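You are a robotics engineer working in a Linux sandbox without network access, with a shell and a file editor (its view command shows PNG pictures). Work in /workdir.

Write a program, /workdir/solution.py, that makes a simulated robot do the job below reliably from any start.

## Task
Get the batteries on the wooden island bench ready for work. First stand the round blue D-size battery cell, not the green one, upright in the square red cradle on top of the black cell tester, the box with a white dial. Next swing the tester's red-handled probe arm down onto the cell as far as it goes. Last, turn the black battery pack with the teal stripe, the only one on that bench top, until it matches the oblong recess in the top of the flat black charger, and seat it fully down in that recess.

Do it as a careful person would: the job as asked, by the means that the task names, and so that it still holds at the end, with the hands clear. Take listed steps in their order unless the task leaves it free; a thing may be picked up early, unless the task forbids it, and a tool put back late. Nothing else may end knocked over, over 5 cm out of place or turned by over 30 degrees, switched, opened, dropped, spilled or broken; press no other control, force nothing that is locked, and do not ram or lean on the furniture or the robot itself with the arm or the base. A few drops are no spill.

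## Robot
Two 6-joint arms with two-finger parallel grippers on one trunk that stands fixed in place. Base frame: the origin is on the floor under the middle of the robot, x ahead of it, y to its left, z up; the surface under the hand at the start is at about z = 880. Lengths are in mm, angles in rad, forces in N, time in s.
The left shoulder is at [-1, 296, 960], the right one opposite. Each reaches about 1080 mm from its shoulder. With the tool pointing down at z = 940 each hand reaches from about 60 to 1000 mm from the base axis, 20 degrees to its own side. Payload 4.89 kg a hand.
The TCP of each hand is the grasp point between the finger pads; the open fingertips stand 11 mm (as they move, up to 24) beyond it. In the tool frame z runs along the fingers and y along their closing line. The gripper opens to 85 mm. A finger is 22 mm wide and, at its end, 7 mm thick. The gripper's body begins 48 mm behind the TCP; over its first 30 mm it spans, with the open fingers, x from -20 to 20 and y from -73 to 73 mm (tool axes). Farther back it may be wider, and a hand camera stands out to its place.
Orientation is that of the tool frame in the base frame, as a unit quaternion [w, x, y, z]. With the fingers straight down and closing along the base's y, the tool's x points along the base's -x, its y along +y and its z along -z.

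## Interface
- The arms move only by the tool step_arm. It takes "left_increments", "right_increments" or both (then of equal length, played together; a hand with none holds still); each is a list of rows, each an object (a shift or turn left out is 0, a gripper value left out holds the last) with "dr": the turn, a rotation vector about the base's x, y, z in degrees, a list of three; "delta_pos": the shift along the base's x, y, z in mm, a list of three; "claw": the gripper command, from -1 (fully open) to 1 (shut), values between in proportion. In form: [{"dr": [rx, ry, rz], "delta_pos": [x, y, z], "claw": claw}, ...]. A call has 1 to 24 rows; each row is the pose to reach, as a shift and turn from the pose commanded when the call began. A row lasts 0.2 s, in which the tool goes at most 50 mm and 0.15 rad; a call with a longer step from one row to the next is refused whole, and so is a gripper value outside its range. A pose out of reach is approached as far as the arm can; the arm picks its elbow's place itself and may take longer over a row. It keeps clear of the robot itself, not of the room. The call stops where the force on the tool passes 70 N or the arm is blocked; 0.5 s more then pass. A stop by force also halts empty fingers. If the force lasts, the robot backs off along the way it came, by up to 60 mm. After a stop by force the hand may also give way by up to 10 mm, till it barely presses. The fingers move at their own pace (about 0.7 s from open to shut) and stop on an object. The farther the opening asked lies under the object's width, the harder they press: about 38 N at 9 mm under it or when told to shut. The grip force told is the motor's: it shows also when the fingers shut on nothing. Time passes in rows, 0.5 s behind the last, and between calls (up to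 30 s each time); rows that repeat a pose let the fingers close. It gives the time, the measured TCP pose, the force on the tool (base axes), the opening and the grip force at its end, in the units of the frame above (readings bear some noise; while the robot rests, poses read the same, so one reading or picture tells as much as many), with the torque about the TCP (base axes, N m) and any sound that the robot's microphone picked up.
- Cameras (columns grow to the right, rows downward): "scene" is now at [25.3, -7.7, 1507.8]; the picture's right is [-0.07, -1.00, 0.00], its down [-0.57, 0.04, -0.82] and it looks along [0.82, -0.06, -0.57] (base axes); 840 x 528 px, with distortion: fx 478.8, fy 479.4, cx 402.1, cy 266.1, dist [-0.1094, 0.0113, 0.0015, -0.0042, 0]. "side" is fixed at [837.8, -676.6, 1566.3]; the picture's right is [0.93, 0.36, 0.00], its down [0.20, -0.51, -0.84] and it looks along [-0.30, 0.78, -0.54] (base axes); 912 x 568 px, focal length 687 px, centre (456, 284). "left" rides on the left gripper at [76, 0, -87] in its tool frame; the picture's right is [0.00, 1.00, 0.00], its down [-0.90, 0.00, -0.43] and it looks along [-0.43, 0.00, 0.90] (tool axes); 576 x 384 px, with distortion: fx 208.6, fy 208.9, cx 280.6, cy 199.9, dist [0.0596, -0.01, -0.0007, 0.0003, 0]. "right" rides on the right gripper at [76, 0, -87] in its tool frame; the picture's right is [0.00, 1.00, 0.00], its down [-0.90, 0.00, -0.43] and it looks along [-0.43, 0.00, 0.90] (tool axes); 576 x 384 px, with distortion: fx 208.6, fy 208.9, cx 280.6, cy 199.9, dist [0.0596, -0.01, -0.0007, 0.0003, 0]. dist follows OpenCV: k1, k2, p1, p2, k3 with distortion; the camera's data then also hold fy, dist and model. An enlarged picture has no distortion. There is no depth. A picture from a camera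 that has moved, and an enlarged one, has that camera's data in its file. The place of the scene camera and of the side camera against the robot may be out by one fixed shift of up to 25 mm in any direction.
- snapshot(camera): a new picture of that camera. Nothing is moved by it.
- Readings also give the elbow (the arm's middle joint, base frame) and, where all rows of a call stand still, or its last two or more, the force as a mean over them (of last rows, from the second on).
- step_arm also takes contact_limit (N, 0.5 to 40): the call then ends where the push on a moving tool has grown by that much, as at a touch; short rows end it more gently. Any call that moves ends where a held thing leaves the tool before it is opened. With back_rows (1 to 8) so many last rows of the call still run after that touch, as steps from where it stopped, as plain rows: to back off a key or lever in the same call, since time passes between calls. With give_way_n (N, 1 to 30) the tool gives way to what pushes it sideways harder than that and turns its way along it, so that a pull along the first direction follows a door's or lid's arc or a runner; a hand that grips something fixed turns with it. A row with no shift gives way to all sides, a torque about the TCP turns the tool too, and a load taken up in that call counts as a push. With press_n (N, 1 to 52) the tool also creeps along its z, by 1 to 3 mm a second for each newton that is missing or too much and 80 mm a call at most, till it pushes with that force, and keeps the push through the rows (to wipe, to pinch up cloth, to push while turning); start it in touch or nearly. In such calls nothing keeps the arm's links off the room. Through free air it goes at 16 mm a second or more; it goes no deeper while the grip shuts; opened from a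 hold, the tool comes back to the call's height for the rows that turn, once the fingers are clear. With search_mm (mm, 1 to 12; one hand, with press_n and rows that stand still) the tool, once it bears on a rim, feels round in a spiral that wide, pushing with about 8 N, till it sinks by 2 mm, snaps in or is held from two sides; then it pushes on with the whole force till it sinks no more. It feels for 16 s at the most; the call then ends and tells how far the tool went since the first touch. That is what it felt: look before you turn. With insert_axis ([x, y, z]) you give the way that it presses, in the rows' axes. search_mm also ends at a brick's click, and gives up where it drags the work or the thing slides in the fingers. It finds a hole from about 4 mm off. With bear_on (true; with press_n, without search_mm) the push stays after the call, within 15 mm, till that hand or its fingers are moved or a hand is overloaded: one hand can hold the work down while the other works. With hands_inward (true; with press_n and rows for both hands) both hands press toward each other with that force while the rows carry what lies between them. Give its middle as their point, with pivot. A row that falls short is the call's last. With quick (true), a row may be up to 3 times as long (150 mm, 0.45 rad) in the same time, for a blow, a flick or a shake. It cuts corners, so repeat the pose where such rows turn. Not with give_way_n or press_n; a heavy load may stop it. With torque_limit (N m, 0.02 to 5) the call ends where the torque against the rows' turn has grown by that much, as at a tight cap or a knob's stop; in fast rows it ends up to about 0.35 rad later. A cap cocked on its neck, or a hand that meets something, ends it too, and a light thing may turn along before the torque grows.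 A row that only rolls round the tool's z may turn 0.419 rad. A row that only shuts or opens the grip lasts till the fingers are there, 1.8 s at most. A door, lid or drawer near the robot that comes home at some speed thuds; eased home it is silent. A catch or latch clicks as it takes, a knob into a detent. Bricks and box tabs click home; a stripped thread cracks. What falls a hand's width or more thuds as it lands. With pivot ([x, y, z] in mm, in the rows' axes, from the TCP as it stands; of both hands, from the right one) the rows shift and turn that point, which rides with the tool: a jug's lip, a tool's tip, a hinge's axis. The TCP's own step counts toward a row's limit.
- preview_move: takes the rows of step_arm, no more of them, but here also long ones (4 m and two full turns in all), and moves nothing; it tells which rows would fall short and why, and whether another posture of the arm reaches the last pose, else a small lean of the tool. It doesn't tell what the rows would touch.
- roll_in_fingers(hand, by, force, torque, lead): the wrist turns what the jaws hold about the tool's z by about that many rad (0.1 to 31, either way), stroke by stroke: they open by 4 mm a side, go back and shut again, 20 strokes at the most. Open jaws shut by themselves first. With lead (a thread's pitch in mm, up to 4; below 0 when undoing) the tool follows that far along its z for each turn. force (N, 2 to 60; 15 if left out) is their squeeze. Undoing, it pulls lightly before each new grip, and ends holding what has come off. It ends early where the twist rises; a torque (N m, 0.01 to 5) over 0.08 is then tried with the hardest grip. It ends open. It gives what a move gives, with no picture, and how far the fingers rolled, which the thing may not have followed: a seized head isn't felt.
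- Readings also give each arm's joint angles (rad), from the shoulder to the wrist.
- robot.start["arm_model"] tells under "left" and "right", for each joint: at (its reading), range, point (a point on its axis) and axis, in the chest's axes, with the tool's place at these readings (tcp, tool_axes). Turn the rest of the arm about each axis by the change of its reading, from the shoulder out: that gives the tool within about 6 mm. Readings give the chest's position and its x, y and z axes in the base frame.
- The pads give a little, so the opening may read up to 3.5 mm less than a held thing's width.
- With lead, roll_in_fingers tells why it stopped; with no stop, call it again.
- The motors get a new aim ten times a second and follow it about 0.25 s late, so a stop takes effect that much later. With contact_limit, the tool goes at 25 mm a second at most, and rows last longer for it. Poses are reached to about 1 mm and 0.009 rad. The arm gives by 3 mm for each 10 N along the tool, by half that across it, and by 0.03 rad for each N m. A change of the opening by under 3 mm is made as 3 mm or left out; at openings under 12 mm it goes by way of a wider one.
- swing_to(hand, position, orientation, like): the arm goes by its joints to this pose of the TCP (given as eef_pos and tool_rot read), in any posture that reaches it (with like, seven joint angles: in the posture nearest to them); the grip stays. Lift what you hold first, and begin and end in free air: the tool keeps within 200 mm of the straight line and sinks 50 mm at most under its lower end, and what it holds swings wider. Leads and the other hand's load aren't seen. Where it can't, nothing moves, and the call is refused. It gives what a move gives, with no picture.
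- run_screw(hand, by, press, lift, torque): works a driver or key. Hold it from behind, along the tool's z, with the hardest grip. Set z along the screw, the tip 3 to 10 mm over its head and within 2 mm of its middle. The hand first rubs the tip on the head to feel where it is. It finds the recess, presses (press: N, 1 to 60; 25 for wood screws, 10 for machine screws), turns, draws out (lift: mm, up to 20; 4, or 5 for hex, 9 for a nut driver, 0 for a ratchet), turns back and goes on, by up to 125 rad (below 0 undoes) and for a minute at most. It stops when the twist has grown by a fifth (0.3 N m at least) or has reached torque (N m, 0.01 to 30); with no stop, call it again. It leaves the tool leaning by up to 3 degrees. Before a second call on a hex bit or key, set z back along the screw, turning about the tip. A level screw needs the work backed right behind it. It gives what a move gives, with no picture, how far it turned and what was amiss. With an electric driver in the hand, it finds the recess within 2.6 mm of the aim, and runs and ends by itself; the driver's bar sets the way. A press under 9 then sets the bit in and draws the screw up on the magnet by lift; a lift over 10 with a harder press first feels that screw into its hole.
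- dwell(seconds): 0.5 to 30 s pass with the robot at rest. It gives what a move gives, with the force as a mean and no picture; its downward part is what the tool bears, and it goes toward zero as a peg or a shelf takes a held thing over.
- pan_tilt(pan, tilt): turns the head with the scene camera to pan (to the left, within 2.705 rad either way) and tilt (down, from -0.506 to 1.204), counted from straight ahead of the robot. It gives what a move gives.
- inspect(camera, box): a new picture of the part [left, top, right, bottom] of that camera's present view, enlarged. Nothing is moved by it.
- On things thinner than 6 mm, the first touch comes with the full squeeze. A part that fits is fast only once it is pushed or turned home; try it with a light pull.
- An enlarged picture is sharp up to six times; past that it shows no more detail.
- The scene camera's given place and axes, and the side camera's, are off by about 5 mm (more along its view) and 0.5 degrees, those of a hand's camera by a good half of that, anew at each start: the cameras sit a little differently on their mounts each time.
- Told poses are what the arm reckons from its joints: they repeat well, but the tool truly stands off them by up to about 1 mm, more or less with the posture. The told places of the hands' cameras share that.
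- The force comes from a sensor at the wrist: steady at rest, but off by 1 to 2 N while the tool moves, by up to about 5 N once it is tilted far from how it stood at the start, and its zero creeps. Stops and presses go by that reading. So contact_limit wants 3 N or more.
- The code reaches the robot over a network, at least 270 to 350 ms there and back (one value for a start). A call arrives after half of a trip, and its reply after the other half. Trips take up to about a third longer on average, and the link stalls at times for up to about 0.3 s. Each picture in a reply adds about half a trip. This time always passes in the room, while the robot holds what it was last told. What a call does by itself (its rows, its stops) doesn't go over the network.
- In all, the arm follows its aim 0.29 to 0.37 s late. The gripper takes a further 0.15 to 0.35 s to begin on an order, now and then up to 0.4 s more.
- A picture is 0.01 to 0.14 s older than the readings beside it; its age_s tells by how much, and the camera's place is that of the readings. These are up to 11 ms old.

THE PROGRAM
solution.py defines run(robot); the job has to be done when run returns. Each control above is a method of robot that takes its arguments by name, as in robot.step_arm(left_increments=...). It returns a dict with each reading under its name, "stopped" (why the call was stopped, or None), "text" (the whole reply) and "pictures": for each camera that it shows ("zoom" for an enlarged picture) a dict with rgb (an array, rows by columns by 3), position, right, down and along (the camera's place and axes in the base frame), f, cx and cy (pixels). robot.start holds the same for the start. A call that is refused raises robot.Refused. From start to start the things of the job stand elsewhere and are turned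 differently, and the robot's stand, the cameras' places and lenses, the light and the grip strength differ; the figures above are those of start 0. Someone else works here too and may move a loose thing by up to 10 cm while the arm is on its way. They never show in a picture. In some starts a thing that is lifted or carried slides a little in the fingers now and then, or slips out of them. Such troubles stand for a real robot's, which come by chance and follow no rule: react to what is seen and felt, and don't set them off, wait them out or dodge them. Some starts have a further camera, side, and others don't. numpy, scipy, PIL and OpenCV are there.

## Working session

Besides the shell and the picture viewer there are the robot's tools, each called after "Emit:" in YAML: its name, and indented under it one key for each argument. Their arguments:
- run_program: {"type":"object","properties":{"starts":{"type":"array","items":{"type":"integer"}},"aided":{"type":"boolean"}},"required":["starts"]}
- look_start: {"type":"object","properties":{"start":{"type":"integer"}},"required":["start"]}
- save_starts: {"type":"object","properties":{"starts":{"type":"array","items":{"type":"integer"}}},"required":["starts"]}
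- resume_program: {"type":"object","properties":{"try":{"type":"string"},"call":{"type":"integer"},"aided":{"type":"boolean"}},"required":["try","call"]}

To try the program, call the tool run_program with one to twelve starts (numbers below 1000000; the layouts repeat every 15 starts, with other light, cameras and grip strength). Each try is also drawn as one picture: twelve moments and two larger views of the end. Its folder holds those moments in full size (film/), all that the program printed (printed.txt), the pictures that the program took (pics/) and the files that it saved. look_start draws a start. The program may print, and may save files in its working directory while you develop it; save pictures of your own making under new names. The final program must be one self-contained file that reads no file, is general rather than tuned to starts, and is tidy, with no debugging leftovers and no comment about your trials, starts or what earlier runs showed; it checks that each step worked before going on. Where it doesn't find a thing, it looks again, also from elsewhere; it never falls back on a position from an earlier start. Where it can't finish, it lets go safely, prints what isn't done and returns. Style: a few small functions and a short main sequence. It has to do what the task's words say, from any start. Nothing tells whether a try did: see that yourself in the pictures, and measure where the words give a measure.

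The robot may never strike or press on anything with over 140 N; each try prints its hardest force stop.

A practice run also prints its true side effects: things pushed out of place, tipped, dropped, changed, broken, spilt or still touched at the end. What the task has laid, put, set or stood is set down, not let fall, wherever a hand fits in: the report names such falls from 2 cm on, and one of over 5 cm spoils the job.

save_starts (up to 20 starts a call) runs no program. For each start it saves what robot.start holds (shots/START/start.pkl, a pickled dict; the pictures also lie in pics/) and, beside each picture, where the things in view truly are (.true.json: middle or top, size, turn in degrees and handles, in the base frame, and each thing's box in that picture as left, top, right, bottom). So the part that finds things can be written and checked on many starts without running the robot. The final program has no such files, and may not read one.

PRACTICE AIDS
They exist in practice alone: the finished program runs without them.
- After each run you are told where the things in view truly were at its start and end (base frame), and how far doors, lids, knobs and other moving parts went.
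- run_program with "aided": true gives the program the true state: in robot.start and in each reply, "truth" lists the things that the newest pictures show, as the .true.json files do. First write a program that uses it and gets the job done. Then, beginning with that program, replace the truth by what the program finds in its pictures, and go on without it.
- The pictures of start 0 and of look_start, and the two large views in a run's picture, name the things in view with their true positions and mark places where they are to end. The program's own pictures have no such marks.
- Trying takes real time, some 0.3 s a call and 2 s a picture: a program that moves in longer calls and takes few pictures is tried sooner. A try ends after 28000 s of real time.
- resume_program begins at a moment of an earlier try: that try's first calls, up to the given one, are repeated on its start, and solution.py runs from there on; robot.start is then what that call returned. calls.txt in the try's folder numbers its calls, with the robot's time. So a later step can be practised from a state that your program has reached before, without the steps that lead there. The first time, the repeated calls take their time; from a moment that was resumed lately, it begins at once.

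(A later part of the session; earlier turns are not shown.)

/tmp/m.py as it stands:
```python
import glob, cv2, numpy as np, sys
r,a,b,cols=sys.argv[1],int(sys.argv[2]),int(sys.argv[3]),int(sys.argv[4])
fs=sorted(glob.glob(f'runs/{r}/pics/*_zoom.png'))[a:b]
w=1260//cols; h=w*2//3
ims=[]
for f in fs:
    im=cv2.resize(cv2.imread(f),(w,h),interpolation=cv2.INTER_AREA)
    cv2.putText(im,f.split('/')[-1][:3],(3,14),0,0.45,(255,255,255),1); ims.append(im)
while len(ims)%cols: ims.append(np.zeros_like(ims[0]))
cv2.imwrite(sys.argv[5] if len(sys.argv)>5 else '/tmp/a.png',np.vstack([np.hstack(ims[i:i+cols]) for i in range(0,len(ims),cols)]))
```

Emit:
run_program:
  starts: [900004,900003,900002,900001,900000]
  aided: false

```text
start 900004: the program ran to its end; ended at 159 s after 94 calls; force stops 0; side effects: none; picture: runs/028_start900004/film.png
truly, at the start (base frame, mm): blue d cell middle [753.0, -145.0, 910.0], turned 58.0 degrees; cell tester cradle top [824.0, -25.0, 955.0], turned -45.0 degrees; cell tester probe middle [853.0, 4.0, 1100.0], turned to 0.0 degrees (shut 0.0, open 90.0); battery pack middle [552.0, -91.0, 906.0], turned 123.0 degrees; charger dock top [677.0, 111.0, 920.0], turned -45.0 degrees
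truly, at the end (base frame, mm): blue d cell middle [823.0, -24.0, 985.0], turned 59.0 degrees; cell tester cradle top [824.0, -25.0, 955.0], turned -45.0 degrees; cell tester probe middle [795.0, -54.0, 1019.0], turned to 89.3 degrees (shut 0.0, open 90.0); battery pack middle [677.0, 111.0, 946.0], turned 135.0 degrees; charger dock top [677.0, 111.0, 920.0], turned -45.0 degrees; cell test button middle [764.0, -35.0, 962.0], slid to -0.0 (shut 0.0, open 5.0); cell tester middle [812.0, -37.0, 952.0], turned -45.0 degrees; green d cell middle [711.0, -208.0, 910.0], turned -45.0 degrees; soldering station middle [994.0, -166.0, 927.0], turned -45.0 degrees; pack charger middle [682.0, 117.0, 906.0], turned -45.0 degrees; soldering station switch middle [964.0, -246.0, 919.0], turned to -0.0 degrees (shut 0.0, open 50.0); pack charger plug middle [902.0, 209.0, 1010.0], turned -45.0 degrees; trailer lamp board middle [810.0, -307.0, 889.0], turned -45.0 degrees; pack charger cord middle [835.0, 180.0, 919.0]; reel of solder wire middle [857.0, -379.0, 894.0], turned -140.0 degrees; soldering iron middle [1008.0, -321.0, 920.0], turned -45.0 degrees
truly, parts that move: cell tester probe turns from 0 (shut) to 90 (open) degrees: 0 at the start, 0 to 89.4 on the way, 89.3 at the end; cell test button slides from 0 (shut) to 5 (open) mm: -0 at the start, -0 to -0 on the way, -0 at the end; soldering station switch turns from 0 (shut) to 50 (open) degrees: -0 at the start, -0 to -0 on the way, -0 at the end

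start 900003: the program ran to its end; ended at 186 s after 111 calls; force stops 0; side effects: none; picture: runs/028_start900003/film.png
truly, at the start (base frame, mm): blue d cell middle [744.0, -202.0, 910.0], turned -81.0 degrees; cell tester cradle top [824.0, -95.0, 955.0], turned -45.0 degrees; cell tester probe middle [853.0, -66.0, 1100.0], turned to 0.0 degrees (shut 0.0, open 90.0); battery pack middle [552.0, -161.0, 906.0], turned 21.0 degrees; charger dock top [677.0, 40.0, 920.0], turned -45.0 degrees
truly, at the end (base frame, mm): blue d cell middle [825.0, -95.0, 985.0], turned -71.0 degrees; cell tester cradle top [824.0, -95.0, 955.0], turned -45.0 degrees; cell tester probe middle [795.0, -124.0, 1019.0], turned to 89.3 degrees (shut 0.0, open 90.0); battery pack middle [678.0, 40.0, 946.0], turned -45.0 degrees; charger dock top [677.0, 40.0, 920.0], turned -45.0 degrees; cell test button middle [764.0, -106.0, 962.0], slid to -0.0 (shut 0.0, open 5.0); cell tester middle [812.0, -107.0, 952.0], turned -45.0 degrees; green d cell middle [711.0, -279.0, 910.0], turned -45.0 degrees; soldering station middle [994.0, -237.0, 927.0], turned -45.0 degrees; pack charger middle [682.0, 46.0, 906.0], turned -45.0 degrees; soldering station switch middle [964.0, -317.0, 919.0], turned to -0.0 degrees (shut 0.0, open 50.0); trailer lamp board middle [810.0, -378.0, 889.0], turned -45.0 degrees; pack charger plug middle [902.0, 138.0, 1010.0], turned -45.0 degrees; pack charger cord middle [835.0, 109.0, 919.0]; reel of solder wire middle [857.0, -449.0, 894.0], turned -140.0 degrees; soldering iron middle [1008.0, -392.0, 920.0], turned -45.0 degrees
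truly, parts that move: cell tester probe turns from 0 (shut) to 90 (open) degrees: 0 at the start, 0 to 89.3 on the way, 89.3 at the end; cell test button slides from 0 (shut) to 5 (open) mm: -0 at the start, -0 to -0 on the way, -0 at the end; soldering station switch turns from 0 (shut) to 50 (open) degrees: -0 at the start, -0 to -0 on the way, -0 at the end
Starting over: stopped in row 6 (right hand): the held thing left the tool; the commanded pose is now the measured one

start 900002: the program ran to its end; ended at 171 s after 106 calls; force stops 0; side effects: none; picture: runs/028_start900002/film.png
truly, at the start (base frame, mm): blue d cell middle [583.0, -262.0, 910.0], turned 56.0 degrees; cell tester cradle top [788.0, -60.0, 955.0], turned -45.0 degrees; cell tester probe middle [817.0, -31.0, 1100.0], turned to 0.0 degrees (shut 0.0, open 90.0); battery pack middle [486.0, -91.0, 906.0], turned 59.0 degrees; charger dock top [641.0, 76.0, 920.0], turned -45.0 degrees
truly, at the end (base frame, mm): blue d cell middle [789.0, -59.0, 985.0], turned 56.0 degrees; cell tester cradle top [788.0, -60.0, 955.0], turned -45.0 degrees; cell tester probe middle [759.0, -89.0, 1019.0], turned to 89.2 degrees (shut 0.0, open 90.0); battery pack middle [641.0, 75.0, 946.0], turned 135.0 degrees; charger dock top [641.0, 76.0, 920.0], turned -45.0 degrees; cell test button middle [728.0, -71.0, 962.0], slid to -0.0 (shut 0.0, open 5.0); cell tester middle [776.0, -72.0, 952.0], turned -45.0 degrees; green d cell middle [675.0, -244.0, 910.0], turned -45.0 degrees; soldering station middle [958.0, -201.0, 927.0], turned -45.0 degrees; pack charger middle [647.0, 81.0, 906.0], turned -45.0 degrees; soldering station switch middle [929.0, -282.0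, 919.0], turned to -0.0 degrees (shut 0.0, open 50.0); trailer lamp board middle [774.0, -343.0, 889.0], turned -45.0 degrees; pack charger plug middle [867.0, 174.0, 1010.0], turned -45.0 degrees; pack charger cord middle [799.0, 145.0, 919.0]; reel of solder wire middle [821.0, -414.0, 894.0], turned -140.0 degrees; soldering iron middle [973.0, -356.0, 920.0], turned -45.0 degrees
truly, parts that move: cell tester probe turns from 0 (shut) to 90 (open) degrees: 0 at the start, 0 to 89.4 on the way, 89.2 at the end; cell test button slides from 0 (shut) to 5 (open) mm: -0 at the start, -0 to -0 on the way, -0 at the end; soldering station switch turns from 0 (shut) to 50 (open) degrees: -0 at the start, -0 to -0 on the way, -0 at the end
Starting over: the fingers met something beside the battery pack

start 900001: the program ran to its end; ended at 151 s after 94 calls; force stops 0; side effects: none; picture: runs/028_start900001/film.png
truly, at the start (base frame, mm): blue d cell middle [637.0, -228.0, 910.0], turned 40.0 degrees; cell tester cradle top [824.0, -25.0, 955.0], turned -45.0 degrees; cell tester probe middle [853.0, 4.0, 1100.0], turned to 0.0 degrees (shut 0.0, open 90.0); battery pack middle [554.0, 2.0, 906.0], turned 131.0 degrees; charger dock top [677.0, 111.0, 920.0], turned -45.0 degrees
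truly, at the end (base frame, mm): blue d cell middle [825.0, -24.0, 985.0], turned 41.0 degrees; cell tester cradle top [824.0, -25.0, 955.0], turned -45.0 degrees; cell tester probe middle [795.0, -54.0, 1019.0], turned to 89.3 degrees (shut 0.0, open 90.0); battery pack middle [677.0, 111.0, 946.0], turned 135.0 degrees; charger dock top [677.0, 111.0, 920.0], turned -45.0 degrees; cell test button middle [764.0, -35.0, 962.0], slid to -0.0 (shut 0.0, open 5.0); cell tester middle [812.0, -37.0, 952.0], turned -45.0 degrees; green d cell middle [711.0, -208.0, 910.0], turned -45.0 degrees; soldering station middle [994.0, -166.0, 927.0], turned -45.0 degrees; pack charger middle [682.0, 117.0, 906.0], turned -45.0 degrees; soldering station switch middle [964.0, -246.0, 919.0], turned to -0.0 degrees (shut 0.0, open 50.0); pack charger plug middle [902.0, 209.0, 1010.0], turned -45.0 degrees; trailer lamp board middle [810.0, -307.0, 889.0], turned -45.0 degrees; pack charger cord middle [835.0, 180.0, 919.0]; reel of solder wire middle [857.0, -379.0, 894.0], turned -140.0 degrees; soldering iron middle [1008.0, -321.0, 920.0], turned -45.0 degrees
truly, parts that move: cell tester probe turns from 0 (shut) to 90 (open) degrees: 0 at the start, 0 to 89.4 on the way, 89.3 at the end; cell test button slides from 0 (shut) to 5 (open) mm: -0 at the start, -0 to -0 on the way, -0 at the end; batteries drawer slides from 0 (shut) to 336 (open) mm: 0 at the start, 0 to 0 on the way, 0 at the end; soldering station switch turns from 0 (shut) to 50 (open) degrees: -0 at the start, -0 to -0 on the way, -0 at the end

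start 900000: the program ran to its end; ended at 176 s after 104 calls; force stops 0; side effects: none; picture: runs/028_start900000/film.png
truly, at the start (base frame, mm): blue d cell middle [610.0, -211.0, 910.0], turned -36.0 degrees; cell tester cradle top [824.0, -25.0, 955.0], turned -45.0 degrees; cell tester probe middle [853.0, 4.0, 1100.0], turned to 0.0 degrees (shut 0.0, open 90.0); battery pack middle [525.0, -97.0, 906.0], turned -172.0 degrees; charger dock top [677.0, 111.0, 920.0], turned -45.0 degrees
truly, at the end (base frame, mm): blue d cell middle [824.0, -25.0, 985.0], turned -46.0 degrees; cell tester cradle top [824.0, -25.0, 955.0], turned -45.0 degrees; cell tester probe middle [795.0, -54.0, 1019.0], turned to 89.3 degrees (shut 0.0, open 90.0); battery pack middle [676.0, 111.0, 946.0], turned 135.0 degrees; charger dock top [677.0, 111.0, 920.0], turned -45.0 degrees; cell test button middle [764.0, -35.0, 962.0], slid to -0.0 (shut 0.0, open 5.0); cell tester middle [812.0, -37.0, 952.0], turned -45.0 degrees; green d cell middle [711.0, -208.0, 910.0], turned -45.0 degrees; soldering station middle [994.0, -166.0, 927.0], turned -45.0 degrees; pack charger middle [682.0, 117.0, 906.0], turned -45.0 degrees; soldering station switch middle [964.0, -246.0, 919.0], turned to -0.0 degrees (shut 0.0, open 50.0); trailer lamp board middle [810.0, -307.0, 889.0], turned -45.0 degrees; pack charger plug middle [902.0, 209.0, 1010.0], turned -45.0 degrees; pack charger cord middle [835.0, 180.0, 919.0]; reel of solder wire middle [857.0, -379.0, 894.0], turned -140.0 degrees; soldering iron middle [1008.0, -321.0, 920.0], turned -45.0 degrees
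truly, parts that move: cell tester probe turns from 0 (shut) to 90 (open) degrees: 0 at the start, 0 to 89.4 on the way, 89.3 at the end; cell test button slides from 0 (shut) to 5 (open) mm: -0 at the start, -0 to -0 on the way, -0 at the end; batteries drawer slides from 0 (shut) to 336 (open) mm: 0 at the start, 0 to 0 on the way, 0 at the end; soldering station switch turns from 0 (shut) to 50 (open) degrees: -0 at the start, -0 to -0 on the way, -0 at the end
Starting over: the blue cell is not where it should be
```

```bash
cd /workdir && python /tmp/m.py 027_start900007 8 56 8 /tmp/a.png && python /tmp/m.py 027_start900005 19 51 8 /tmp/b.png && python - <<'E'
import cv2, numpy as np
cv2.imwrite('/tmp/c.png', np.vstack([cv2.imread('/tmp/a.png'), np.zeros((12,1256,3),np.uint8), cv2.imread('/tmp/b.png')]))
E
```

```text
(no output)
```

View /tmp/c.png

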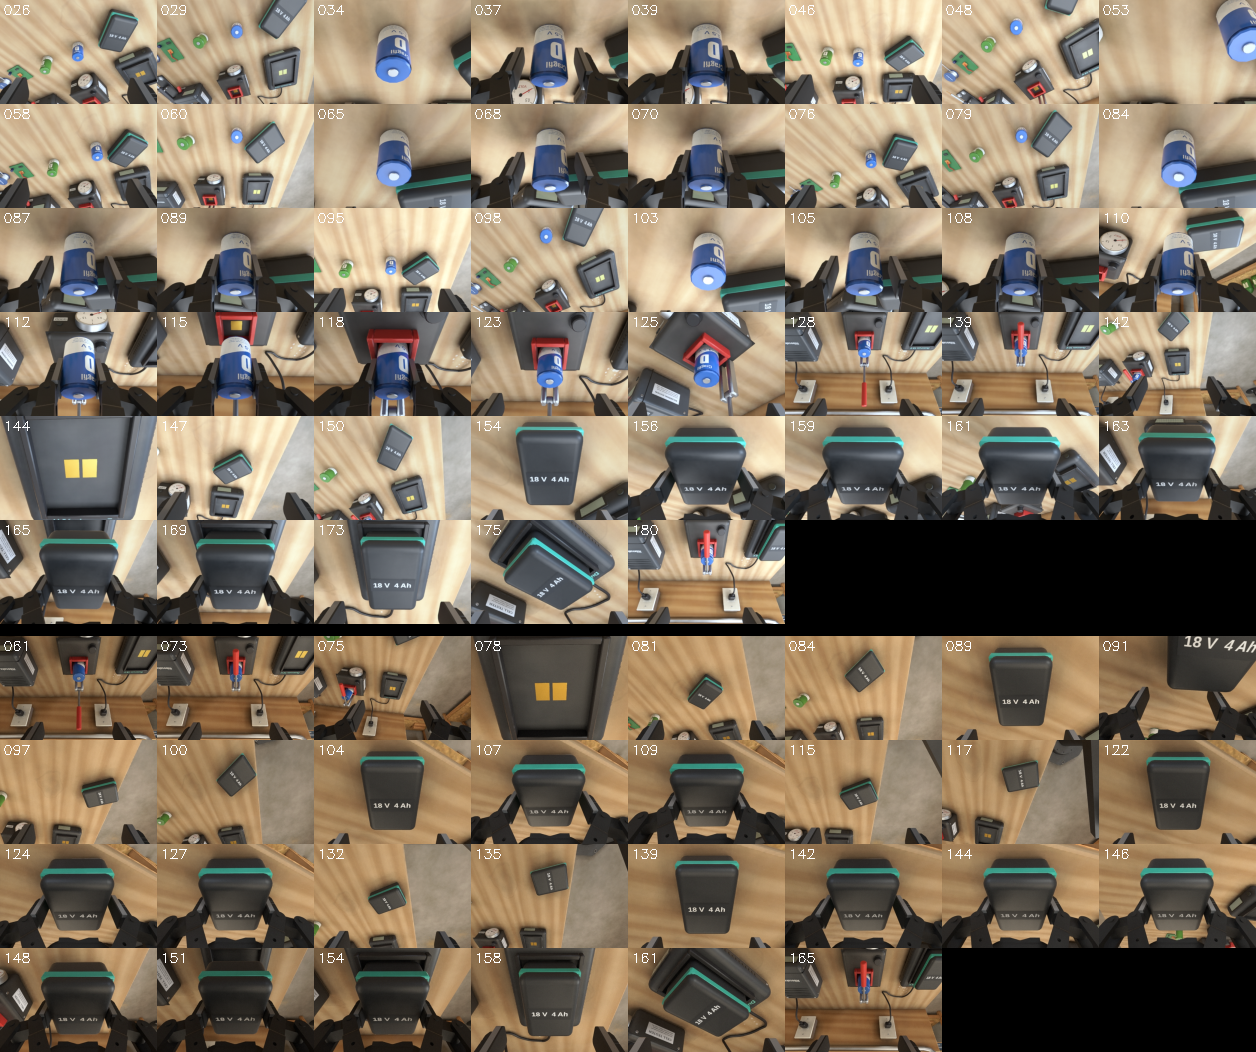

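```bash
cd /workdir && python /tmp/m.py 028_start900002 22 38 8 /tmp/a.png && python /tmp/m.py 028_start900003 8 40 8 /tmp/b.png && python - <<'E'
import cv2, numpy as np
cv2.imwrite('/tmp/c.png', np.vstack([cv2.imread('/tmp/a.png'), np.zeros((12,1256,3),np.uint8), cv2.imread('/tmp/b.png')]))
E
cmp solution.py dev/sol.py && cmp solution.py runs/028_start900000/solution.py && echo same
```

```text
same
```

View /tmp/c.png

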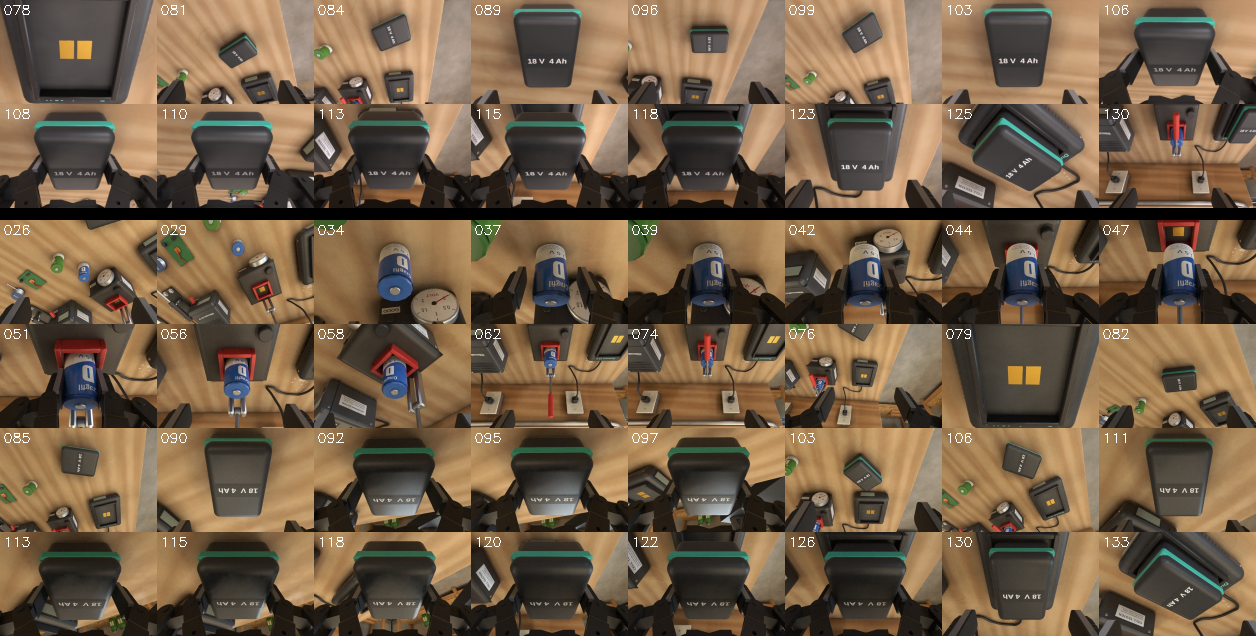

